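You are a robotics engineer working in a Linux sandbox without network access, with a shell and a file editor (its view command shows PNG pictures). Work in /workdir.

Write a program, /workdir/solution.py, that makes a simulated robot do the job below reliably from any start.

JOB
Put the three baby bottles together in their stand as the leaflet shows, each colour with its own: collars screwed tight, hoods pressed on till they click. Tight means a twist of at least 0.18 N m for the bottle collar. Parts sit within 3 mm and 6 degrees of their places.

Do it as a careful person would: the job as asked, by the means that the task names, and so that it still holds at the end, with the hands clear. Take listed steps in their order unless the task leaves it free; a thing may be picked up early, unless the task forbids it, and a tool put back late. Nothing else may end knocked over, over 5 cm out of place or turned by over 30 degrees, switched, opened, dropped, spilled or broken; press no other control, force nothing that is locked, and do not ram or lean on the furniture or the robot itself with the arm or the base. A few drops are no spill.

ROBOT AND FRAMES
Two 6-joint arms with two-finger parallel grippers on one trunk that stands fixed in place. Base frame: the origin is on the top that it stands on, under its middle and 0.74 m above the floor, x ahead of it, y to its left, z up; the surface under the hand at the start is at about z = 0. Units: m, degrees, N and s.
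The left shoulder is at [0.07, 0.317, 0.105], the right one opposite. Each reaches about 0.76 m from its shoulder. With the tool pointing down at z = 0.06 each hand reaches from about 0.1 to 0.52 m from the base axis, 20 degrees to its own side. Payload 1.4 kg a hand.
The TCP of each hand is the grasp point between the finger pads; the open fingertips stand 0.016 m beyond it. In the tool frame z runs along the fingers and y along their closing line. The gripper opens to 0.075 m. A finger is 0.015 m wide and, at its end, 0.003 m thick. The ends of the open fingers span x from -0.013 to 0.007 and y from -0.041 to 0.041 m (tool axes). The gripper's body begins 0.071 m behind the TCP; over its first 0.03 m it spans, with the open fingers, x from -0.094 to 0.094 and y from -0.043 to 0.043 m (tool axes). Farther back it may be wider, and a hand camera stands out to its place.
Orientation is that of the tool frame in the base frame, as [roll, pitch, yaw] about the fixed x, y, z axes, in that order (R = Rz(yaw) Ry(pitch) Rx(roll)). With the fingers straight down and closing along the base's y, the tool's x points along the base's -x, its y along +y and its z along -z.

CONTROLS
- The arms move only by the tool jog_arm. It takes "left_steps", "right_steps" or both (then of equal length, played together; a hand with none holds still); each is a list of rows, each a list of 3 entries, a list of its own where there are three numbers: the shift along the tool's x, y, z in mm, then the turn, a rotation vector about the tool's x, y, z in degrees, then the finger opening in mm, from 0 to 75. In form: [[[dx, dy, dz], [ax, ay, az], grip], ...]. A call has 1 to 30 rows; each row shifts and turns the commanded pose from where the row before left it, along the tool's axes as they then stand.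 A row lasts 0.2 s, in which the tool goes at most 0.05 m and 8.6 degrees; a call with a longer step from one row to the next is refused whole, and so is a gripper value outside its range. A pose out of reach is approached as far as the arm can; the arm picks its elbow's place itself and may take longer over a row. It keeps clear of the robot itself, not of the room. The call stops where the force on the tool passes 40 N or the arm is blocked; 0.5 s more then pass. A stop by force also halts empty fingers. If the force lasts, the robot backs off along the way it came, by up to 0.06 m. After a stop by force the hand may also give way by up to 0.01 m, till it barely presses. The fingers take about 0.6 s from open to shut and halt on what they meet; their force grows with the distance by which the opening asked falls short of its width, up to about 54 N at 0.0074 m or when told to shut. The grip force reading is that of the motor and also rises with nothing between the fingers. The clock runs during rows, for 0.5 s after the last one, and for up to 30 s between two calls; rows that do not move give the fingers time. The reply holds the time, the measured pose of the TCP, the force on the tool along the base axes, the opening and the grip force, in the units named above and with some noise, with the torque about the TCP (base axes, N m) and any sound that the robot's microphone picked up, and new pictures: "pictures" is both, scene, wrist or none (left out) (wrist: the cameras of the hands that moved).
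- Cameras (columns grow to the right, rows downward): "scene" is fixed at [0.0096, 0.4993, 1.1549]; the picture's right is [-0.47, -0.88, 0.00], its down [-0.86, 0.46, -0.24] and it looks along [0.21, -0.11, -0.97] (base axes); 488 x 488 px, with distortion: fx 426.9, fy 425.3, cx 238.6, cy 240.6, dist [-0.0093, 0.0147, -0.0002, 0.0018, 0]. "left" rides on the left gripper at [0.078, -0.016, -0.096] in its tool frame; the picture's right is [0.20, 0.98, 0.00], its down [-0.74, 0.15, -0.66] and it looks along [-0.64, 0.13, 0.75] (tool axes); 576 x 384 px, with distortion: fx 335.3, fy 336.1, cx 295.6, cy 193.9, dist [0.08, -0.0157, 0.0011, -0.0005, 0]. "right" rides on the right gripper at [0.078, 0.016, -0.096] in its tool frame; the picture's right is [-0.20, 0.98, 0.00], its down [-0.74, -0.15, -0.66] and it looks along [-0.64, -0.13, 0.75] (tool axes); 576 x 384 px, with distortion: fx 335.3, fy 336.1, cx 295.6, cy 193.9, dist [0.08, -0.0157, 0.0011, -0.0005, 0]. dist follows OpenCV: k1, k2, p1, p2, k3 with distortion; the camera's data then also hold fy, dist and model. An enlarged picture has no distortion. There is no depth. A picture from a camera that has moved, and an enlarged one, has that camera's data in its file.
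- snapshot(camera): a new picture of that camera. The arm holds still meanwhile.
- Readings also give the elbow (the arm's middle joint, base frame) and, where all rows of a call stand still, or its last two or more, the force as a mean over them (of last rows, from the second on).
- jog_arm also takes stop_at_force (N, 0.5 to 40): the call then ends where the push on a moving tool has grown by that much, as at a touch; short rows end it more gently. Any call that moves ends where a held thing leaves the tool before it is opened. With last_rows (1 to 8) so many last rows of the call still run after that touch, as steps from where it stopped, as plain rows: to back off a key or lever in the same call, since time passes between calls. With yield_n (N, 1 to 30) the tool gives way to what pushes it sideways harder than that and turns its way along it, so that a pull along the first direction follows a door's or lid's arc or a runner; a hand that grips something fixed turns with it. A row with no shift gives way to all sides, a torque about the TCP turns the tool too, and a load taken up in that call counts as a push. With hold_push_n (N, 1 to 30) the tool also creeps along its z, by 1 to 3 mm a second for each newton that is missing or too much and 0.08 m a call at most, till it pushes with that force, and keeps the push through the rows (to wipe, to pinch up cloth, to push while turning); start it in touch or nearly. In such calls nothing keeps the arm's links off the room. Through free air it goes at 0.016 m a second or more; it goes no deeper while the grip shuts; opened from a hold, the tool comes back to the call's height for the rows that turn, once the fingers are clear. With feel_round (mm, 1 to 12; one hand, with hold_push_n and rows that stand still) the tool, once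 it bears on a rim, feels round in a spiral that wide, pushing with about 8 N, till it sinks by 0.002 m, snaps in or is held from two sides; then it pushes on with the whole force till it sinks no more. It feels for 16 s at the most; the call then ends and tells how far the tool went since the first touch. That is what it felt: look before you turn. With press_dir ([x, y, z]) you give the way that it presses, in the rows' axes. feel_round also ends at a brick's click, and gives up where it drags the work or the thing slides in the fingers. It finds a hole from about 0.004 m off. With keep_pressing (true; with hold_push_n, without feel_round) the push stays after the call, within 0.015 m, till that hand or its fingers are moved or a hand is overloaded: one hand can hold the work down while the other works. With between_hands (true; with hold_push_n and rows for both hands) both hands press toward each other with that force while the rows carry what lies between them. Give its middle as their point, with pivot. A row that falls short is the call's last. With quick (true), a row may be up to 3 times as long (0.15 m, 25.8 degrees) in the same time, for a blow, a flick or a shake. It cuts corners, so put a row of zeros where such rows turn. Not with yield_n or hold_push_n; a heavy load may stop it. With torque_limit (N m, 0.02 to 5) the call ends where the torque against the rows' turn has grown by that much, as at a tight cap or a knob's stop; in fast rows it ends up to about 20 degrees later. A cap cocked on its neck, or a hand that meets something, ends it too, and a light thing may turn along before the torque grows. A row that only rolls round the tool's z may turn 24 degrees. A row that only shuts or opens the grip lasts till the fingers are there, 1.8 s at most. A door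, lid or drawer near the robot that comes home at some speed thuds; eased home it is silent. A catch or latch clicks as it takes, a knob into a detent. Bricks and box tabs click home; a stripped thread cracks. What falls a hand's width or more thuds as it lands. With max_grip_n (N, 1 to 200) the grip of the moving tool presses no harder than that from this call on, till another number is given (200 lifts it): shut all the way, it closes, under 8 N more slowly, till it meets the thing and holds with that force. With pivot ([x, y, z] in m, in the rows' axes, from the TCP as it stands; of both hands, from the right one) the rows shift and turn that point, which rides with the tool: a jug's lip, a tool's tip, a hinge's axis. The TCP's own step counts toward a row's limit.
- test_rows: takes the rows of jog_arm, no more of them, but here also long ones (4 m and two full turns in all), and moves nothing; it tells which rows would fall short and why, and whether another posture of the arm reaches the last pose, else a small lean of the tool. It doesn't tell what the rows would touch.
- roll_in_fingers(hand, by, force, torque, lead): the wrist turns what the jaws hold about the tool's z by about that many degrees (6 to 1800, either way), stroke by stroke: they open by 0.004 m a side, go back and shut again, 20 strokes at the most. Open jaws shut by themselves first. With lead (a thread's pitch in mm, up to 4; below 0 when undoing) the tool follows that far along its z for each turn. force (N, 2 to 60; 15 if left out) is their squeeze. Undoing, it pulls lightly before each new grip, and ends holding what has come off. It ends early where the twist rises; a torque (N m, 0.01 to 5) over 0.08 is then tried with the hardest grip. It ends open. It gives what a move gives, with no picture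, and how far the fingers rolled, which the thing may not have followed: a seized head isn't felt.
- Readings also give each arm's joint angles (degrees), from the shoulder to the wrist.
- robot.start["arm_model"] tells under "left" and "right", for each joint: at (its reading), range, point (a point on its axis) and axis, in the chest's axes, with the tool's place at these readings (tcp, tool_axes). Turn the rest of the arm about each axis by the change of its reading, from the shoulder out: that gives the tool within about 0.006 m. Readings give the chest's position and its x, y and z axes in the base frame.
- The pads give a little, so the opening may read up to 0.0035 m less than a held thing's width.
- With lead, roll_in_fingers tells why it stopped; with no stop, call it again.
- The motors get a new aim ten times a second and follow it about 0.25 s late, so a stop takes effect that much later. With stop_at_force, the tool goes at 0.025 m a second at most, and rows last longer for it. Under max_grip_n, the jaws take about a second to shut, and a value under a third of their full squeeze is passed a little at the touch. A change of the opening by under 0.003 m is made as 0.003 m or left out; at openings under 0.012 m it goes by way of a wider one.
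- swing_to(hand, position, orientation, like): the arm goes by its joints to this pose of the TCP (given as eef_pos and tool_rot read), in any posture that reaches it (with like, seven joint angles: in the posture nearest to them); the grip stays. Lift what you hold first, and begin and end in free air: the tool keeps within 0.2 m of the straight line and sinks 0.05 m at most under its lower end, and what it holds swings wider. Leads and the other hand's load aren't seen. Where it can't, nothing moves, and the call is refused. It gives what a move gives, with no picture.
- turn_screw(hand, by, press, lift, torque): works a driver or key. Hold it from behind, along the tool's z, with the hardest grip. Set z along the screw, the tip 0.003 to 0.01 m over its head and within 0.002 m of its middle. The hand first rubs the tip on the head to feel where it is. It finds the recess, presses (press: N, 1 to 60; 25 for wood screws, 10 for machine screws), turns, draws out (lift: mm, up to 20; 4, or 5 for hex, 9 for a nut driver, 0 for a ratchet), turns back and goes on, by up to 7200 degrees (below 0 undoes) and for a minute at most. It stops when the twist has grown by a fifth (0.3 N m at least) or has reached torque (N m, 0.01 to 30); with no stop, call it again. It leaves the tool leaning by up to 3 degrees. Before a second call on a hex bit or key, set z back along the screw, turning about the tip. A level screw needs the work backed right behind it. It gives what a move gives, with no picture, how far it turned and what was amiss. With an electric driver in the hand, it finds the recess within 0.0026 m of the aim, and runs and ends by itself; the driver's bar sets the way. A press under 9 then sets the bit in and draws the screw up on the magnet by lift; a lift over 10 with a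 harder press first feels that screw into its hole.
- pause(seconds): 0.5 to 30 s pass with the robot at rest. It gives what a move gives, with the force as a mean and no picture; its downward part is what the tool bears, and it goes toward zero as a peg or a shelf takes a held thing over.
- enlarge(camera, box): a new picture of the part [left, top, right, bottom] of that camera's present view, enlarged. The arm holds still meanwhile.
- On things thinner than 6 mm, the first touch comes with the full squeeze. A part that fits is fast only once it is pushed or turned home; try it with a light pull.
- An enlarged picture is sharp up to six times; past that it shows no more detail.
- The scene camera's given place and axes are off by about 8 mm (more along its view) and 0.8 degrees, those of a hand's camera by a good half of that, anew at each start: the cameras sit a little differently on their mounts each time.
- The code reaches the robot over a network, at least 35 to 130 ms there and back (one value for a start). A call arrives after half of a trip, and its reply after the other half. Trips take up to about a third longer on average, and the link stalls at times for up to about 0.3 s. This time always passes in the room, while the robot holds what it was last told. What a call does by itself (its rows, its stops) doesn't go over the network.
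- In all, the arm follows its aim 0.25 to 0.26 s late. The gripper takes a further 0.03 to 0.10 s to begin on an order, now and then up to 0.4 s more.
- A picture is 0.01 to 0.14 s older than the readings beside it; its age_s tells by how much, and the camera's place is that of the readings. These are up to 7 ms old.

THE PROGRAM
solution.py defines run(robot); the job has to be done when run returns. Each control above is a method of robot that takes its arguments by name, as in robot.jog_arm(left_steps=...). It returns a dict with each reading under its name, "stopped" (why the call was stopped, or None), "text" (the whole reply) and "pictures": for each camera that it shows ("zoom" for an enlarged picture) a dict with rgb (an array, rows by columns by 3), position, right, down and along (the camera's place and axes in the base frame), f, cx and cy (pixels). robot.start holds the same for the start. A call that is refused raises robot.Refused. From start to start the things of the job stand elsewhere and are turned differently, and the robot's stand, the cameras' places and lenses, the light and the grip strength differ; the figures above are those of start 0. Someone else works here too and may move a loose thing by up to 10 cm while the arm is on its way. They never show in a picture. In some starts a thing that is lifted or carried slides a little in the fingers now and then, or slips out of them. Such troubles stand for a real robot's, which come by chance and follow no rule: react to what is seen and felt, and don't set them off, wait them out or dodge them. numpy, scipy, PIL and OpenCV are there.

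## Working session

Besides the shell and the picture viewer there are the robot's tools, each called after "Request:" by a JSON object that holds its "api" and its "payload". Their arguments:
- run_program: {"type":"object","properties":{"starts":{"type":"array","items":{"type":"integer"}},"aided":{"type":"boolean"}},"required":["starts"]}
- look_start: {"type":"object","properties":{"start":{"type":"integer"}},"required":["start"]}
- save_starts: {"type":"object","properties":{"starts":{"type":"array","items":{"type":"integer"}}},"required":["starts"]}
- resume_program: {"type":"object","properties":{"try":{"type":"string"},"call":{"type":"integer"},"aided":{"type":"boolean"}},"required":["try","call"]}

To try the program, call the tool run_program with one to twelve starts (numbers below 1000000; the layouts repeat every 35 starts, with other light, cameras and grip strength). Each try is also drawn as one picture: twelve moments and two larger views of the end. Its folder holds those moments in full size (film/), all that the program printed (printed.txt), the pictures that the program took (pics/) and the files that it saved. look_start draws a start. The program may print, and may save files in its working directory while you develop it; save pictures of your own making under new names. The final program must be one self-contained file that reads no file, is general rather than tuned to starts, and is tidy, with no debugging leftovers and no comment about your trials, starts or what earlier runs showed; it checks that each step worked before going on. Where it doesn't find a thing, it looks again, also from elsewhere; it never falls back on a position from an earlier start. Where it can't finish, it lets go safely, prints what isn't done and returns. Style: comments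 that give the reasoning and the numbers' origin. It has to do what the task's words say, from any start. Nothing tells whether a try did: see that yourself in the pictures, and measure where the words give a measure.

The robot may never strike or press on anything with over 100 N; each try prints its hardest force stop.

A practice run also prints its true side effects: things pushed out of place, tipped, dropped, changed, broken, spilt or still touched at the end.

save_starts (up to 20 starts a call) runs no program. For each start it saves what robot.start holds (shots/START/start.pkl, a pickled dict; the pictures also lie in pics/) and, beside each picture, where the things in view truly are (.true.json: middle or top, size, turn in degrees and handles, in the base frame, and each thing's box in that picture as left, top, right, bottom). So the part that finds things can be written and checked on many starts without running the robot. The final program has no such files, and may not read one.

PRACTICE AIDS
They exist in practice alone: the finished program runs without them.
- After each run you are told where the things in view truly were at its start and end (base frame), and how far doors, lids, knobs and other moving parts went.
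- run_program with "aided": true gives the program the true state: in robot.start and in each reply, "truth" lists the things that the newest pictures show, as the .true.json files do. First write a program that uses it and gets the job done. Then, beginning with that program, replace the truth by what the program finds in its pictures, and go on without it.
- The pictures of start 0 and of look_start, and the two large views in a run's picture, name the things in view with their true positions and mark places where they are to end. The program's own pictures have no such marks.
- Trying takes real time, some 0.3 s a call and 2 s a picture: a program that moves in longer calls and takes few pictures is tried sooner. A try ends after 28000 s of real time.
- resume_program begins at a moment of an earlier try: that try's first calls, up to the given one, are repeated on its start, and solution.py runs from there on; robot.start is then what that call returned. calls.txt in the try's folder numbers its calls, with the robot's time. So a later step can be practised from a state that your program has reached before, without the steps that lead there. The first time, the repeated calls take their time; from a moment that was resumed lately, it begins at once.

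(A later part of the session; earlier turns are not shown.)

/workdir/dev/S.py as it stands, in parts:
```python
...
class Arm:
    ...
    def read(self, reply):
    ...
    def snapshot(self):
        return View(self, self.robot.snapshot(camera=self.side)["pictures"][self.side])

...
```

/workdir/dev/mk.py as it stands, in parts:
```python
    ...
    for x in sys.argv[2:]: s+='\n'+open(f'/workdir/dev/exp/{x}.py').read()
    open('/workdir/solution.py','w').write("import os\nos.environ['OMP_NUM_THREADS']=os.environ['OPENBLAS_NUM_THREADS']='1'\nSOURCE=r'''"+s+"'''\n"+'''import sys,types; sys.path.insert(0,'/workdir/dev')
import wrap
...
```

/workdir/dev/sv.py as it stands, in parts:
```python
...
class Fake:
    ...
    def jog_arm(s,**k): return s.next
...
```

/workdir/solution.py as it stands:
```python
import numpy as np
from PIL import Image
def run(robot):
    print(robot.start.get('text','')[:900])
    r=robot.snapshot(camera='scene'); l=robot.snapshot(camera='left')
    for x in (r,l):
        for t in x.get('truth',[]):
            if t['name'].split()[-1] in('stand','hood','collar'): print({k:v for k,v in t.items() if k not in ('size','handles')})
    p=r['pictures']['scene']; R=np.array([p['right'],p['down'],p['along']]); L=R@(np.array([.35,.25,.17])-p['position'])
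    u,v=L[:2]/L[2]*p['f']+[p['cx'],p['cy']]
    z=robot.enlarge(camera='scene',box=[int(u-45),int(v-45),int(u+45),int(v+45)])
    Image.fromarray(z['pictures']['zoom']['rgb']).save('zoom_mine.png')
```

Request:
{"api": "resume_program", "payload": {"try": "052_start2069", "call": 831, "aided": true}}

```text
start 2069: the program ran to its end; ended at 1467 s after 3 calls; force stops 0; side effects: feeder hood yellow is still touched; picture: runs/053_start2069/film.png
truly, at the start (base frame, m): bottle stand middle [0.312, 0.228, 0.016], turned 19.0 degrees; baby bottle middle [0.622, 0.563, 0.026], turned 98.0 degrees; bottle vent middle [0.203, 0.614, 0.017], turned 90.0 degrees; bottle teat middle [0.111, 0.497, 0.019], turned -24.0 degrees; baby bottle middle [0.349, 0.788, 0.026], turned -173.0 degrees; bottle vent middle [0.305, 0.569, 0.02], turned 9.0 degrees; bottle teat middle [0.429, 0.683, 0.027], turned 124.0 degrees; baby bottle middle [0.254, 0.787, 0.026], turned -8.0 degrees; bottle vent middle [0.513, 0.469, 0.016], turned 38.0 degrees; bottle teat middle [0.413, 0.622, 0.027], turned -90.0 degrees; bottle collar middle [0.495, 0.075, 0.02], turned 41.0 degrees; teat hood middle [0.466, -0.18, 0.03], turned 60.0 degrees; bottle collar middle [0.209, 0.022, 0.02], turned -127.0 degrees; teat hood middle [0.347, -0.154, 0.032], turned 25.0 degrees; bottle collar middle [0.376, -0.048, 0.022], turned 113.0 degrees; teat hood middle [0.247, -0.162, 0.03], turned 89.0 degrees
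truly, at the end (base frame, m): bottle stand middle [0.312, 0.229, 0.016], turned 19.0 degrees; baby bottle middle [0.229, 0.201, 0.064], turned -151.0 degrees; bottle vent middle [0.397, 0.257, 0.091], turned 63.0 degrees; baby bottle middle [0.312, 0.229, 0.064], turned -53.0 degrees; bottle vent middle [0.312, 0.229, 0.09], turned 103.0 degrees; baby bottle middle [0.397, 0.257, 0.064], turned 104.0 degrees; bottle collar middle [0.229, 0.201, 0.12], turned -165.0 degrees; teat hood middle [0.229, 0.201, 0.152], turned -171.0 degrees; bottle collar middle [0.312, 0.229, 0.12], turned 143.0 degrees; teat hood middle [0.312, 0.229, 0.152], turned 67.0 degrees; bottle collar middle [0.397, 0.257, 0.12], turned 29.0 degrees; teat hood middle [0.397, 0.257, 0.152], turned 159.0 degrees; leaflet middle [0.668, 0.269, 0.133], turned -90.0 degrees; drying board middle [0.373, -0.042, 0.004], turned -94.0 degrees; drying board middle [0.379, 0.586, 0.022], turned -89.0 degrees
time_s: 1467.0
left_eef_pos: [0.3927, 0.2581, 0.1602]
left_tool_rot: [179.5, 37.0, 170.9]
left_ft_force: [0.5, 0.1, 5.5]
left_mean force: [-0.12, 0.11, 6.24]
left_ft_torque: [0.01, 0.15, -0.04]
left_opening: 0.0508
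left_gripper_force: 15.9
left_joint angles: [7.0, -10.1, 0.0, 110.8, 42.3, 89.3, -1.6]
left_elbow: [0.0339, 0.3031, 0.365]
right_eef_pos: [0.1003, -0.4582, 0.2024]
right_tool_rot: [-179.4, 16.8, 108.1]
right_ft_force: [0.2, 0.3, -1.0]
right_mean force: [0.19, 0.03, 0.11]
right_ft_torque: [0.02, 0.0, -0.04]
right_opening: 0.0749
right_gripper_force: 0.1
right_joint angles: [-75.2, -25.8, 0.0, 105.6, 83.3, 89.6, -3.2]
right_elbow: [0.036, -0.2079, 0.3433]
left joints allow a turn about the tool's z of: [120.0, -120.0]
chest position: [0.0001, 0.0003, 0.105]
chest axes: [[1.0, 0.0, 0.0001], [0.0, 1.0, 0.0], [-0.0001, 0.0, 1.0]]
{'name': 'bottle stand', 'centre': [0.312, 0.229, 0.016], 'yaw': 19.0, 'tilt': 0, 'foot_top_z': [0.0, 0.031]}
{'name': 'bottle collar', 'centre': [0.229, 0.201, 0.12], 'yaw': -165.0, 'tilt': 0, 'foot_top_z': [0.107, 0.134]}
{'name': 'teat hood', 'centre': [0.229, 0.201, 0.152], 'yaw': -171.0, 'tilt': 0, 'foot_top_z': [0.128, 0.175]}
{'name': 'bottle collar', 'centre': [0.312, 0.229, 0.12], 'yaw': 143.0, 'tilt': 0, 'foot_top_z': [0.107, 0.134]}
{'name': 'teat hood', 'centre': [0.312, 0.229, 0.152], 'yaw': 67.0, 'tilt': 0, 'foot_top_z': [0.128, 0.175]}
{'name': 'bottle collar', 'centre': [0.397, 0.257, 0.12], 'yaw': 29.0, 'tilt': 1, 'foot_top_z': [0.106, 0.134]}
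{'name': 'teat hood', 'centre': [0.397, 0.256, 0.152], 'yaw': 159.0, 'tilt': 2, 'foot_top_z': [0.127, 0.176]}
{'name': 'bottle stand', 'centre': [0.312, 0.229, 0.016], 'yaw': 19.0, 'tilt': 0, 'foot_top_z': [0.0, 0.031]}
{'name': 'bottle collar', 'centre': [0.229, 0.201, 0.12], 'yaw': -165.0, 'tilt': 0, 'foot_top_z': [0.107, 0.134]}
{'name': 'teat hood', 'centre': [0.229, 0.201, 0.152], 'yaw': -171.0, 'tilt': 0, 'foot_top_z': [0.128, 0.175]}
{'name': 'bottle collar', 'centre': [0.312, 0.229, 0.12], 'yaw': 143.0, 'tilt': 0, 'foot_top_z': [0.107, 0.134]}
{'name': 'teat hood', 'centre': [0.312, 0.229, 0.152], 'yaw': 67.0, 'tilt': 0, 'foot_top_z': [0.128, 0.175]}
{'name': 'bottle collar', 'centre': [0.397, 0.257, 0.12], 'yaw': 29.0, 'tilt': 1, 'foot_top_z': [0.106, 0.134]}
{'name': 'teat hood', 'centre': [0.397, 0.256, 0.152], 'yaw': 159.0, 'tilt': 2, 'foot_top_z': [0.127, 0.176]}
```

Request:
{"api": "resume_program", "payload": {"try": "052_start2069", "call": 832, "aided": true}}

```text
start 2069: the program ran to its end; ended at 1469 s after 3 calls; force stops 0; side effects: none; picture: runs/054_start2069/film.png
truly, at the start (base frame, m): bottle stand middle [0.312, 0.228, 0.016], turned 19.0 degrees; baby bottle middle [0.622, 0.563, 0.026], turned 98.0 degrees; bottle vent middle [0.203, 0.614, 0.017], turned 90.0 degrees; bottle teat middle [0.111, 0.497, 0.019], turned -24.0 degrees; baby bottle middle [0.349, 0.788, 0.026], turned -173.0 degrees; bottle vent middle [0.305, 0.569, 0.02], turned 9.0 degrees; bottle teat middle [0.429, 0.683, 0.027], turned 124.0 degrees; baby bottle middle [0.254, 0.787, 0.026], turned -8.0 degrees; bottle vent middle [0.513, 0.469, 0.016], turned 38.0 degrees; bottle teat middle [0.413, 0.622, 0.027], turned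 -90.0 degrees; bottle collar middle [0.495, 0.075, 0.02], turned 41.0 degrees; teat hood middle [0.466, -0.18, 0.03], turned 60.0 degrees; bottle collar middle [0.209, 0.022, 0.02], turned -127.0 degrees; teat hood middle [0.347, -0.154, 0.032], turned 25.0 degrees; bottle collar middle [0.376, -0.048, 0.022], turned 113.0 degrees; teat hood middle [0.247, -0.162, 0.03], turned 89.0 degrees
truly, at the end (base frame, m): bottle stand middle [0.312, 0.229, 0.016], turned 19.0 degrees; baby bottle middle [0.229, 0.201, 0.064], turned -151.0 degrees; bottle vent middle [0.388, 0.26, 0.093], turned 62.0 degrees; baby bottle middle [0.312, 0.229, 0.064], turned -53.0 degrees; bottle vent middle [0.312, 0.229, 0.09], turned 103.0 degrees; baby bottle middle [0.391, 0.258, 0.066], turned 103.0 degrees; bottle vent middle [0.229, 0.202, 0.09], turned 84.0 degrees; bottle collar middle [0.229, 0.201, 0.12], turned -165.0 degrees; teat hood middle [0.229, 0.201, 0.152], turned -171.0 degrees; bottle collar middle [0.312, 0.229, 0.12], turned 143.0 degrees; teat hood middle [0.312, 0.229, 0.152], turned 67.0 degrees; bottle collar middle [0.385, 0.261, 0.122], turned 29.0 degrees; teat hood middle [0.368, 0.266, 0.151], turned 150.0 degrees; leaflet middle [0.668, 0.269, 0.133], turned -90.0 degrees; drying board middle [0.373, -0.042, 0.004], turned -94.0 degrees; drying board middle [0.379, 0.586, 0.022], turned -89.0 degrees
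time_s: 1469.1
left_eef_pos: [0.3927, 0.2578, 0.1606]
left_tool_rot: [179.5, 37.1, 170.9]
left_ft_force: [0.4, -0.1, -0.4]
left_mean force: [-0.44, 0.08, 0.32]
left_ft_torque: [0.0, 0.01, -0.01]
left_opening: 0.0688
left_gripper_force: 0.1
left_joint angles: [7.1, -10.1, 0.0, 110.7, 42.3, 89.2, -1.6]
left_elbow: [0.0339, 0.3031, 0.365]
right_eef_pos: [0.1003, -0.4582, 0.2024]
right_tool_rot: [-179.4, 16.8, 108.1]
right_ft_force: [0.2, 0.3, -1.0]
right_mean force: [0.18, 0.03, 0.06]
right_ft_torque: [0.02, 0.0, -0.04]
right_opening: 0.0749
right_gripper_force: 0.1
right_joint angles: [-75.2, -25.8, 0.0, 105.6, 83.3, 89.6, -3.2]
right_elbow: [0.036, -0.2079, 0.3433]
left joints allow a turn about the tool's z of: [120.0, -120.0]
chest position: [0.0001, 0.0003, 0.105]
chest axes: [[1.0, 0.0, 0.0], [0.0, 1.0, 0.0], [0.0, 0.0, 1.0]]
{'name': 'bottle stand', 'centre': [0.312, 0.229, 0.016], 'yaw': 19.0, 'tilt': 0, 'foot_top_z': [0.0, 0.031]}
{'name': 'bottle collar', 'centre': [0.229, 0.201, 0.12], 'yaw': -165.0, 'tilt': 0, 'foot_top_z': [0.107, 0.134]}
{'name': 'teat hood', 'centre': [0.229, 0.201, 0.152], 'yaw': -171.0, 'tilt': 0, 'foot_top_z': [0.128, 0.175]}
{'name': 'bottle collar', 'centre': [0.312, 0.229, 0.12], 'yaw': 143.0, 'tilt': 0, 'foot_top_z': [0.107, 0.134]}
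{'name': 'teat hood', 'centre': [0.312, 0.229, 0.152], 'yaw': 67.0, 'tilt': 0, 'foot_top_z': [0.128, 0.175]}
{'name': 'bottle collar', 'centre': [0.385, 0.261, 0.122], 'yaw': 29.0, 'tilt': 7, 'foot_top_z': [0.105, 0.14]}
{'name': 'teat hood', 'centre': [0.368, 0.266, 0.151], 'yaw': 150.0, 'tilt': 31, 'foot_top_z': [0.115, 0.186]}
{'name': 'bottle stand', 'centre': [0.312, 0.229, 0.016], 'yaw': 19.0, 'tilt': 0, 'foot_top_z': [0.0, 0.031]}
{'name': 'bottle collar', 'centre': [0.229, 0.201, 0.12], 'yaw': -165.0, 'tilt': 0, 'foot_top_z': [0.107, 0.134]}
{'name': 'teat hood', 'centre': [0.229, 0.201, 0.152], 'yaw': -171.0, 'tilt': 0, 'foot_top_z': [0.128, 0.175]}
{'name': 'bottle collar', 'centre': [0.312, 0.229, 0.12], 'yaw': 143.0, 'tilt': 0, 'foot_top_z': [0.107, 0.134]}
{'name': 'teat hood', 'centre': [0.312, 0.229, 0.152], 'yaw': 67.0, 'tilt': 0, 'foot_top_z': [0.128, 0.175]}
{'name': 'bottle collar', 'centre': [0.385, 0.261, 0.122], 'yaw': 29.0, 'tilt': 7, 'foot_top_z': [0.105, 0.14]}
{'name': 'teat hood', 'centre': [0.368, 0.266, 0.151], 'yaw': 150.0, 'tilt': 31, 'foot_top_z': [0.115, 0.186]}
```

View /workdir/runs/053_start2069/zoom_mine.png

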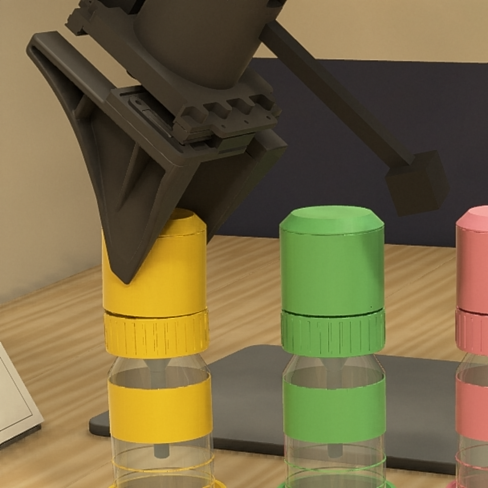

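View /workdir/runs/054_start2069/zoom_mine.png

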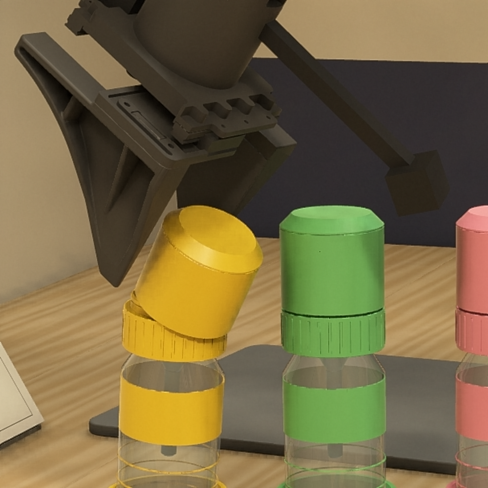

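```bash
cd /workdir; cat runs/054_start2069/calls.txt | tail -8
```

```text
828 1463.7 s snapshot
829 1465.0 s jog_arm
830 1465.1 s snapshot
831 1467.0 s jog_arm
832 1469.1 s jog_arm
833 1469.2 s snapshot
834 1469.3 s snapshot
835 1469.4 s enlarge
```

```bash
cd /workdir; cat > dev/rel.py <<'EOF'
import numpy as np
from scipy.spatial.transform import Rotation
MODE='@@'
def run(robot):
    R=Rotation.from_euler('xyz',np.radians(robot.start['left_tool_rot'])).as_matrix()
    def show(tag,r):
        s=robot.snapshot(camera='scene')
        ts=[t for t in s['truth'] if t['name'].split()[-1] in('hood','collar') and t['centre'][0]>.35]
        print(tag,r['time_s'],r['left_eef_pos'],r['left_ft_force'],r['left_opening'],r['left_gripper_force'],[(t['name'][-4:],t['centre'],t['tilt']) for t in ts],r.get('heard'))
    def jog(d,g,n=2,**k):
        return robot.jog_arm(left_steps=[[(R.T@np.array(d,float)).tolist(),[0,0,0],g]]+[[[0,0,0],[0,0,0],g]]*(n-1),**k)
    show('start',robot.start)
    exec(MODE)
    show('pause',robot.pause(seconds=1))
EOF
cat > dev/rel.sh <<'EOF'
python3 - "$1" <<'PY'
import sys
open('/workdir/solution.py','w').write(open('/workdir/dev/rel.py').read().replace("'@@'",repr(sys.argv[1])))
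PY
EOF
sh dev/rel.sh "show('open',jog([0,0,0],69,max_grip_n=200))"
```

```text
(no output)
```

Request:
{"api": "resume_program", "payload": {"try": "052_start2069", "call": 831, "aided": true}}

```text
start 2069: the program ran to its end; ended at 1471 s after 5 calls; force stops 0; side effects: none; picture: runs/055_start2069/film.png
truly, at the start (base frame, m): bottle stand middle [0.312, 0.228, 0.016], turned 19.0 degrees; baby bottle middle [0.622, 0.563, 0.026], turned 98.0 degrees; bottle vent middle [0.203, 0.614, 0.017], turned 90.0 degrees; bottle teat middle [0.111, 0.497, 0.019], turned -24.0 degrees; baby bottle middle [0.349, 0.788, 0.026], turned -173.0 degrees; bottle vent middle [0.305, 0.569, 0.02], turned 9.0 degrees; bottle teat middle [0.429, 0.683, 0.027], turned 124.0 degrees; baby bottle middle [0.254, 0.787, 0.026], turned -8.0 degrees; bottle vent middle [0.513, 0.469, 0.016], turned 38.0 degrees; bottle teat middle [0.413, 0.622, 0.027], turned -90.0 degrees; bottle collar middle [0.495, 0.075, 0.02], turned 41.0 degrees; teat hood middle [0.466, -0.18, 0.03], turned 60.0 degrees; bottle collar middle [0.209, 0.022, 0.02], turned -127.0 degrees; teat hood middle [0.347, -0.154, 0.032], turned 25.0 degrees; bottle collar middle [0.376, -0.048, 0.022], turned 113.0 degrees; teat hood middle [0.247, -0.162, 0.03], turned 89.0 degrees
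truly, at the end (base frame, m): bottle stand middle [0.312, 0.229, 0.016], turned 19.0 degrees; baby bottle middle [0.229, 0.201, 0.064], turned -151.0 degrees; baby bottle middle [0.312, 0.229, 0.064], turned -53.0 degrees; bottle vent middle [0.312, 0.229, 0.09], turned 103.0 degrees; baby bottle middle [0.397, 0.256, 0.064], turned 105.0 degrees; bottle vent middle [0.229, 0.202, 0.09], turned 84.0 degrees; bottle collar middle [0.229, 0.201, 0.12], turned -165.0 degrees; teat hood middle [0.229, 0.201, 0.152], turned -171.0 degrees; bottle collar middle [0.312, 0.229, 0.12], turned 143.0 degrees; teat hood middle [0.312, 0.229, 0.152], turned 67.0 degrees; bottle collar middle [0.397, 0.256, 0.12], turned 30.0 degrees; teat hood middle [0.396, 0.257, 0.152], turned 160.0 degrees; leaflet middle [0.668, 0.269, 0.133], turned -90.0 degrees; drying board middle [0.373, -0.042, 0.004], turned -94.0 degrees; drying board middle [0.379, 0.586, 0.022], turned -89.0 degrees
start 1467.0 [0.3927, 0.2581, 0.1602] [0.5, 0.1, 5.5] 0.0508 15.9 [('llar', [0.397, 0.257, 0.12], 1), ('hood', [0.397, 0.256, 0.152], 2)] None
open 1469.2 [0.3927, 0.2578, 0.1606] [0.2, -0.1, 0.1] 0.0688 0.0 [('llar', [0.387, 0.26, 0.122], 6), ('hood', [0.384, 0.261, 0.153], 6)] None
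pause 1470.9 [0.3927, 0.2578, 0.1606] [-0.1, -0.8, 0.0] 0.0688 0.1 [('llar', [0.397, 0.256, 0.12], 0), ('hood', [0.396, 0.257, 0.152], 0)] None
```

```bash
cd /workdir; sh dev/rel.sh "show('open',jog([0,0,0],69))"
```

```text
(no output)
```

Request:
{"api": "resume_program", "payload": {"try": "052_start2069", "call": 831, "aided": true}}

```text
start 2069: the program ran to its end; ended at 1471 s after 5 calls; force stops 0; side effects: none; picture: runs/056_start2069/film.png
truly, at the start (base frame, m): bottle stand middle [0.312, 0.228, 0.016], turned 19.0 degrees; baby bottle middle [0.622, 0.563, 0.026], turned 98.0 degrees; bottle vent middle [0.203, 0.614, 0.017], turned 90.0 degrees; bottle teat middle [0.111, 0.497, 0.019], turned -24.0 degrees; baby bottle middle [0.349, 0.788, 0.026], turned -173.0 degrees; bottle vent middle [0.305, 0.569, 0.02], turned 9.0 degrees; bottle teat middle [0.429, 0.683, 0.027], turned 124.0 degrees; baby bottle middle [0.254, 0.787, 0.026], turned -8.0 degrees; bottle vent middle [0.513, 0.469, 0.016], turned 38.0 degrees; bottle teat middle [0.413, 0.622, 0.027], turned -90.0 degrees; bottle collar middle [0.495, 0.075, 0.02], turned 41.0 degrees; teat hood middle [0.466, -0.18, 0.03], turned 60.0 degrees; bottle collar middle [0.209, 0.022, 0.02], turned -127.0 degrees; teat hood middle [0.347, -0.154, 0.032], turned 25.0 degrees; bottle collar middle [0.376, -0.048, 0.022], turned 113.0 degrees; teat hood middle [0.247, -0.162, 0.03], turned 89.0 degrees
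truly, at the end (base frame, m): bottle stand middle [0.312, 0.229, 0.016], turned 19.0 degrees; baby bottle middle [0.229, 0.201, 0.064], turned -151.0 degrees; baby bottle middle [0.312, 0.229, 0.064], turned -53.0 degrees; bottle vent middle [0.312, 0.229, 0.09], turned 103.0 degrees; baby bottle middle [0.397, 0.256, 0.064], turned 105.0 degrees; bottle vent middle [0.229, 0.202, 0.09], turned 84.0 degrees; bottle collar middle [0.229, 0.201, 0.12], turned -165.0 degrees; teat hood middle [0.229, 0.201, 0.152], turned -171.0 degrees; bottle collar middle [0.312, 0.229, 0.12], turned 143.0 degrees; teat hood middle [0.312, 0.229, 0.152], turned 67.0 degrees; bottle collar middle [0.397, 0.256, 0.12], turned 30.0 degrees; teat hood middle [0.396, 0.257, 0.152], turned 160.0 degrees; leaflet middle [0.668, 0.269, 0.133], turned -90.0 degrees; drying board middle [0.373, -0.042, 0.004], turned -94.0 degrees; drying board middle [0.379, 0.586, 0.022], turned -89.0 degrees
start 1467.0 [0.3927, 0.2581, 0.1602] [0.5, 0.1, 5.5] 0.0508 15.9 [('llar', [0.397, 0.257, 0.12], 1), ('hood', [0.397, 0.256, 0.152], 2)] None
open 1469.2 [0.3927, 0.2578, 0.1606] [0.2, -0.1, 0.1] 0.0688 0.0 [('llar', [0.387, 0.26, 0.122], 6), ('hood', [0.384, 0.261, 0.153], 6)] None
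pause 1470.9 [0.3927, 0.2578, 0.1606] [-0.1, -0.8, 0.0] 0.0688 0.1 [('llar', [0.397, 0.256, 0.12], 0), ('hood', [0.396, 0.257, 0.152], 0)] None
```

```bash
cd /workdir; sh dev/rel.sh "show('relax',jog([0,0,1.2],0,3)); show('open',jog([0,0,0],69,max_grip_n=200))"
```

```text
(no output)
```

Request:
{"api": "resume_program", "payload": {"try": "052_start2069", "call": 831, "aided": true}}

```text
start 2069: the program ran to its end; ended at 1472 s after 7 calls; force stops 0; side effects: none; picture: runs/057_start2069/film.png
truly, at the start (base frame, m): bottle stand middle [0.312, 0.228, 0.016], turned 19.0 degrees; baby bottle middle [0.622, 0.563, 0.026], turned 98.0 degrees; bottle vent middle [0.203, 0.614, 0.017], turned 90.0 degrees; bottle teat middle [0.111, 0.497, 0.019], turned -24.0 degrees; baby bottle middle [0.349, 0.788, 0.026], turned -173.0 degrees; bottle vent middle [0.305, 0.569, 0.02], turned 9.0 degrees; bottle teat middle [0.429, 0.683, 0.027], turned 124.0 degrees; baby bottle middle [0.254, 0.787, 0.026], turned -8.0 degrees; bottle vent middle [0.513, 0.469, 0.016], turned 38.0 degrees; bottle teat middle [0.413, 0.622, 0.027], turned -90.0 degrees; bottle collar middle [0.495, 0.075, 0.02], turned 41.0 degrees; teat hood middle [0.466, -0.18, 0.03], turned 60.0 degrees; bottle collar middle [0.209, 0.022, 0.02], turned -127.0 degrees; teat hood middle [0.347, -0.154, 0.032], turned 25.0 degrees; bottle collar middle [0.376, -0.048, 0.022], turned 113.0 degrees; teat hood middle [0.247, -0.162, 0.03], turned 89.0 degrees
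truly, at the end (base frame, m): bottle stand middle [0.312, 0.229, 0.016], turned 19.0 degrees; baby bottle middle [0.229, 0.201, 0.064], turned -151.0 degrees; bottle vent middle [0.397, 0.257, 0.09], turned 63.0 degrees; baby bottle middle [0.312, 0.229, 0.064], turned -53.0 degrees; bottle vent middle [0.312, 0.229, 0.09], turned 103.0 degrees; baby bottle middle [0.397, 0.257, 0.064], turned 104.0 degrees; bottle collar middle [0.229, 0.201, 0.12], turned -165.0 degrees; teat hood middle [0.229, 0.201, 0.152], turned -171.0 degrees; bottle collar middle [0.312, 0.229, 0.12], turned 143.0 degrees; teat hood middle [0.312, 0.229, 0.152], turned 67.0 degrees; bottle collar middle [0.397, 0.257, 0.12], turned 29.0 degrees; teat hood middle [0.397, 0.257, 0.152], turned 157.0 degrees; leaflet middle [0.668, 0.269, 0.133], turned -90.0 degrees; drying board middle [0.373, -0.042, 0.004], turned -94.0 degrees; drying board middle [0.379, 0.586, 0.022], turned -89.0 degrees
start 1467.0 [0.3927, 0.2581, 0.1602] [0.5, 0.1, 5.5] 0.0508 15.9 [('llar', [0.397, 0.257, 0.12], 1), ('hood', [0.397, 0.256, 0.152], 2)] None
relax 1468.3 [0.3926, 0.2582, 0.1601] [0.7, 0.4, 5.1] 0.0508 16.3 [('llar', [0.397, 0.257, 0.12], 1), ('hood', [0.397, 0.257, 0.151], 2)] None
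open 1470.3 [0.3927, 0.2578, 0.1605] [-0.1, -0.8, 0.0] 0.0688 0.1 [('llar', [0.397, 0.257, 0.12], 0), ('hood', [0.397, 0.257, 0.152], 0)] None
pause 1472.0 [0.3927, 0.2578, 0.1605] [0.4, -0.1, 0.2] 0.0688 0.1 [('llar', [0.397, 0.257, 0.12], 0), ('hood', [0.397, 0.257, 0.152], 0)] None
```

```bash
cd /workdir; sh dev/rel.sh "show('wait',jog([0,0,0],0,3)); show('open',jog([0,0,0],69,max_grip_n=200))"
```

```text
(no output)
```

Request:
{"api": "resume_program", "payload": {"try": "052_start2069", "call": 831, "aided": true}}

```text
start 2069: the program ran to its end; ended at 1472 s after 7 calls; force stops 0; side effects: none; picture: runs/058_start2069/film.png
truly, at the start (base frame, m): bottle stand middle [0.312, 0.228, 0.016], turned 19.0 degrees; baby bottle middle [0.622, 0.563, 0.026], turned 98.0 degrees; bottle vent middle [0.203, 0.614, 0.017], turned 90.0 degrees; bottle teat middle [0.111, 0.497, 0.019], turned -24.0 degrees; baby bottle middle [0.349, 0.788, 0.026], turned -173.0 degrees; bottle vent middle [0.305, 0.569, 0.02], turned 9.0 degrees; bottle teat middle [0.429, 0.683, 0.027], turned 124.0 degrees; baby bottle middle [0.254, 0.787, 0.026], turned -8.0 degrees; bottle vent middle [0.513, 0.469, 0.016], turned 38.0 degrees; bottle teat middle [0.413, 0.622, 0.027], turned -90.0 degrees; bottle collar middle [0.495, 0.075, 0.02], turned 41.0 degrees; teat hood middle [0.466, -0.18, 0.03], turned 60.0 degrees; bottle collar middle [0.209, 0.022, 0.02], turned -127.0 degrees; teat hood middle [0.347, -0.154, 0.032], turned 25.0 degrees; bottle collar middle [0.376, -0.048, 0.022], turned 113.0 degrees; teat hood middle [0.247, -0.162, 0.03], turned 89.0 degrees
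truly, at the end (base frame, m): bottle stand middle [0.312, 0.229, 0.016], turned 19.0 degrees; baby bottle middle [0.229, 0.201, 0.064], turned -151.0 degrees; baby bottle middle [0.312, 0.229, 0.064], turned -53.0 degrees; bottle vent middle [0.312, 0.229, 0.09], turned 103.0 degrees; baby bottle middle [0.397, 0.257, 0.064], turned 104.0 degrees; bottle collar middle [0.229, 0.201, 0.12], turned -165.0 degrees; teat hood middle [0.229, 0.201, 0.152], turned -171.0 degrees; bottle collar middle [0.312, 0.229, 0.12], turned 143.0 degrees; teat hood middle [0.312, 0.229, 0.152], turned 67.0 degrees; bottle collar middle [0.397, 0.257, 0.12], turned 29.0 degrees; teat hood middle [0.396, 0.257, 0.152], turned 159.0 degrees; leaflet middle [0.668, 0.269, 0.133], turned -90.0 degrees; drying board middle [0.373, -0.042, 0.004], turned -94.0 degrees; drying board middle [0.379, 0.586, 0.022], turned -89.0 degrees
start 1467.0 [0.3927, 0.2581, 0.1602] [0.5, 0.1, 5.5] 0.0508 15.9 [('llar', [0.397, 0.257, 0.12], 1), ('hood', [0.397, 0.256, 0.152], 2)] None
wait 1468.3 [0.3926, 0.2582, 0.1601] [0.7, 0.4, 5.1] 0.0508 16.3 [('llar', [0.397, 0.257, 0.12], 1), ('hood', [0.397, 0.257, 0.151], 2)] None
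open 1470.5 [0.3927, 0.2578, 0.1606] [-0.1, -0.8, 0.0] 0.0688 0.1 [('llar', [0.397, 0.257, 0.12], 0), ('hood', [0.396, 0.257, 0.152], 0)] None
pause 1472.2 [0.3927, 0.2578, 0.1606] [0.4, -0.1, 0.2] 0.0688 0.1 [('llar', [0.397, 0.257, 0.12], 0), ('hood', [0.396, 0.257, 0.152], 0)] None
```

```bash
cd /workdir; cat > /tmp/mode.txt <<'EOF'
rng=np.random.default_rng(1)
jog([0,0,0],0,3); jog([0,0,3],69,2,max_grip_n=200); z=3
def st(r): return [(t['centre'],t['tilt']) for t in r['truth'] if t['name'].split()[-1] in('hood','collar') and t['centre'][0]>.35]
for i in range(45):
    jog([0,0,0],0,2,max_grip_n=20)
    d=np.array([*rng.normal(0,.7,2),-rng.choice([2,4,6,8])])
    a=jog(d,0,2)
    b=jog([0,0,0],69,2,max_grip_n=200)
    print(i,d.round(1),a['left_mean force'] if 'left_mean force' in a else a['left_ft_force'],[x[1] for x in st(a)],'->',[x[1] for x in st(b)],a.get('heard') or '')
    if a.get('heard') or max(x[1] for x in st(b))>12: break
    jog(-d,69,2)
EOF
python3 - <<'EOF'
s=open('/workdir/dev/rel.py').read().replace("'@@'",repr(open('/tmp/mode.txt').read())).replace('exec(MODE)','exec(MODE,dict(globals(),jog=jog,show=show,robot=robot))')
open('/workdir/solution.py','w').write(s)
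EOF
```

```text
(no output)
```

Request:
{"api": "resume_program", "payload": {"try": "052_start2069", "call": 831, "aided": true}}

```text
start 2069: the program ran to its end; ended at 1761 s after 185 calls; force stops 0; side effects: none; picture: runs/059_start2069/film.png
truly, at the start (base frame, m): bottle stand middle [0.312, 0.228, 0.016], turned 19.0 degrees; baby bottle middle [0.622, 0.563, 0.026], turned 98.0 degrees; bottle vent middle [0.203, 0.614, 0.017], turned 90.0 degrees; bottle teat middle [0.111, 0.497, 0.019], turned -24.0 degrees; baby bottle middle [0.349, 0.788, 0.026], turned -173.0 degrees; bottle vent middle [0.305, 0.569, 0.02], turned 9.0 degrees; bottle teat middle [0.429, 0.683, 0.027], turned 124.0 degrees; baby bottle middle [0.254, 0.787, 0.026], turned -8.0 degrees; bottle vent middle [0.513, 0.469, 0.016], turned 38.0 degrees; bottle teat middle [0.413, 0.622, 0.027], turned -90.0 degrees; bottle collar middle [0.495, 0.075, 0.02], turned 41.0 degrees; teat hood middle [0.466, -0.18, 0.03], turned 60.0 degrees; bottle collar middle [0.209, 0.022, 0.02], turned -127.0 degrees; teat hood middle [0.347, -0.154, 0.032], turned 25.0 degrees; bottle collar middle [0.376, -0.048, 0.022], turned 113.0 degrees; teat hood middle [0.247, -0.162, 0.03], turned 89.0 degrees
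truly, at the end (base frame, m): bottle stand middle [0.313, 0.229, 0.016], turned 18.0 degrees; baby bottle middle [0.229, 0.201, 0.064], turned -151.0 degrees; baby bottle middle [0.313, 0.229, 0.064], turned -53.0 degrees; bottle vent middle [0.313, 0.229, 0.09], turned 103.0 degrees; baby bottle middle [0.397, 0.257, 0.064], turned 109.0 degrees; bottle collar middle [0.229, 0.201, 0.12], turned -165.0 degrees; teat hood middle [0.229, 0.201, 0.152], turned -170.0 degrees; bottle collar middle [0.313, 0.229, 0.12], turned 143.0 degrees; teat hood middle [0.313, 0.229, 0.152], turned 67.0 degrees; bottle collar middle [0.397, 0.257, 0.12], turned 34.0 degrees; teat hood middle [0.397, 0.256, 0.152], turned -178.0 degrees; leaflet middle [0.668, 0.269, 0.133], turned -90.0 degrees; drying board middle [0.373, -0.042, 0.004], turned -94.0 degrees; drying board middle [0.379, 0.586, 0.022], turned -89.0 degrees
. ] [-3.5, 0.9, 4.3] [0, 0] -> [0, 0] 
3 [ 0.3  0.2 -4. ] [-1.4, -0.9, 8.1] [0, 0] -> [0, 0] 
4 [ 0.   0.4 -8. ] [-1.6, 0.5, 8.4] [1, 1] -> [0, 0] 
5 [-0.1 -0.3 -4. ] [-1.6, 0.2, 3.4] [0, 1] -> [0, 0] 
6 [ 0.4  0.  -4. ] [0.8, -0.5, 4.9] [0, 0] -> [0, 0] 
7 [-0.5 -0.2 -4. ] [0.5, -1.1, 5.9] [0, 0] -> [0, 0] 
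8 [ 0.  -0.2 -4. ] [0.2, -0.7, 5.6] [0, 0] -> [0, 0] 
9 [ 0.7 -1.9 -4. ] [-0.3, 0.3, 7.1] [0, 0] -> [0, 0] 
10 [-1.3 -0.1 -8. ] [-2.0, -0.2, 9.6] [1, 0] -> [0, 0] 
11 [ 0.1  0.2 -4. ] [-1.0, 0.3, 5.3] [0, 0] -> [0, 0] 
12 [ 1.5 -0.8 -4. ] [-0.6, 1.2, 7.3] [1, 0] -> [0, 0] 
13 [ 1.4  0.5 -8. ] [-2.5, 0.2, 11.1] [2, 2] -> [0, 0] 
14 [ 0.5 -0.4 -8. ] [-2.2, -0.7, 7.4] [2, 1] -> [0, 0] 
15 [ 0.1  0.1 -4. ] [-0.2, 0.2, 7.0] [0, 0] -> [0, 0] 
16 [-0.9 -0.5 -8. ] [-2.1, 0.1, 6.8] [1, 1] -> [0, 0] 
17 [-0.7 -0.1 -4. ] [-1.5, 0.1, 5.1] [0, 0] -> [0, 0] 
18 [ 0.1  0.  -2. ] [0.3, 0.1, 5.7] [0, 0] -> [0, 0] 
19 [ 0.4  0.6 -2. ] [0.4, -0.2, 4.1] [0, 0] -> [0, 0] 
20 [ 0.2 -0.6 -6. ] [0.0, -0.5, 7.4] [1, 1] -> [0, 0] 
21 [-0.4  0.6 -8. ] [-1.8, 0.4, 10.5] [1, 1] -> [0, 0] 
22 [-0.8  0.6 -8. ] [-1.5, -0.1, 10.0] [2, 1] -> [0, 0] 
23 [-0.9 -0.2 -8. ] [-1.4, 0.2, 9.6] [2, 0] -> [0, 0] 
24 [ 0.   0.2 -4. ] [-0.8, 0.1, 6.0] [0, 0] -> [0, 0] 
25 [-0.8  0.1 -6. ] [-0.6, -0.9, 6.5] [1, 1] -> [0, 0] 
26 [-0.3  0.2 -8. ] [-1.2, 0.3, 9.6] [1, 1] -> [0, 0] 
27 [-1.2  0.2 -8. ] [-1.9, 0.6, 9.4] [1, 1] -> [0, 0] 
28 [ 0.9 -0.2 -8. ] [-1.8, 0.6, 9.6] [2, 1] -> [0, 0] 
29 [ 0.5  0.2 -4. ] [-1.1, -1.9, 5.0] [0, 0] -> [0, 0] 
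30 [ 0.6 -0.2 -8. ] [-1.4, -0.7, 11.5] [2, 2] -> [0, 0] 
31 [-0.1 -0.3 -8. ] [0.1, 0.1, 10.3] [2, 2] -> [0, 0] 
32 [ 0.5  0.1 -8. ] [-1.6, -0.5, 9.5] [2, 2] -> [0, 0] 
33 [-0.8  0.6 -2. ] [1.2, -0.4, 4.2] [0, 0] -> [0, 0] 
34 [ 0.5 -0.4 -2. ] [-0.1, 0.3, 5.2] [0, 0] -> [0, 0] 
35 [ 0.3  0.3 -4. ] [0.2, -0.3, 6.9] [0, 0] -> [0, 0] 
36 [ 0.6  0.2 -6. ] [-3.2, 0.7, 6.3] [1, 1] -> [0, 0] 
37 [-0.2  0.7 -2. ] [1.7, -0.2, 2.9] [0, 0] -> [0, 0] 
38 [-1.6 -0.1 -8. ] [-1.9, 0.0, 10.7] [1, 1] -> [0, 0] 
39 [-1.   0.2 -4. ] [-0.7, 0.1, 8.0] [0, 1] -> [0, 0] 
40 [-0.5  0.6 -4. ] [0.1, 0.0, 7.0] [0, 0] -> [0, 0] 
41 [ 0.5  0.9 -6. ] [-1.8, -0.8, 9.4] [1, 0] -> [0, 0] 
42 [ 0.3 -0.6 -8. ] [-2.0, -0.6, 8.7] [1, 1] -> [0, 0] 
43 [ 1.2 -0.1 -8. ] [-4.3, 0.0, 9.0] [2, 1] -> [0, 0] 
44 [-0.5  0.1 -8. ] [-0.9, -0.3, 8.8] [1, 1] -> [0, 0] 
pause 1761.2 [0.3932, 0.2574, 0.1609] [-1.5, 0.5, -2.6] 0.0688 0.0 [('llar', [0.397, 0.257, 0.12], 0), ('hood', [0.397, 0.256, 0.152], 0)] None
```

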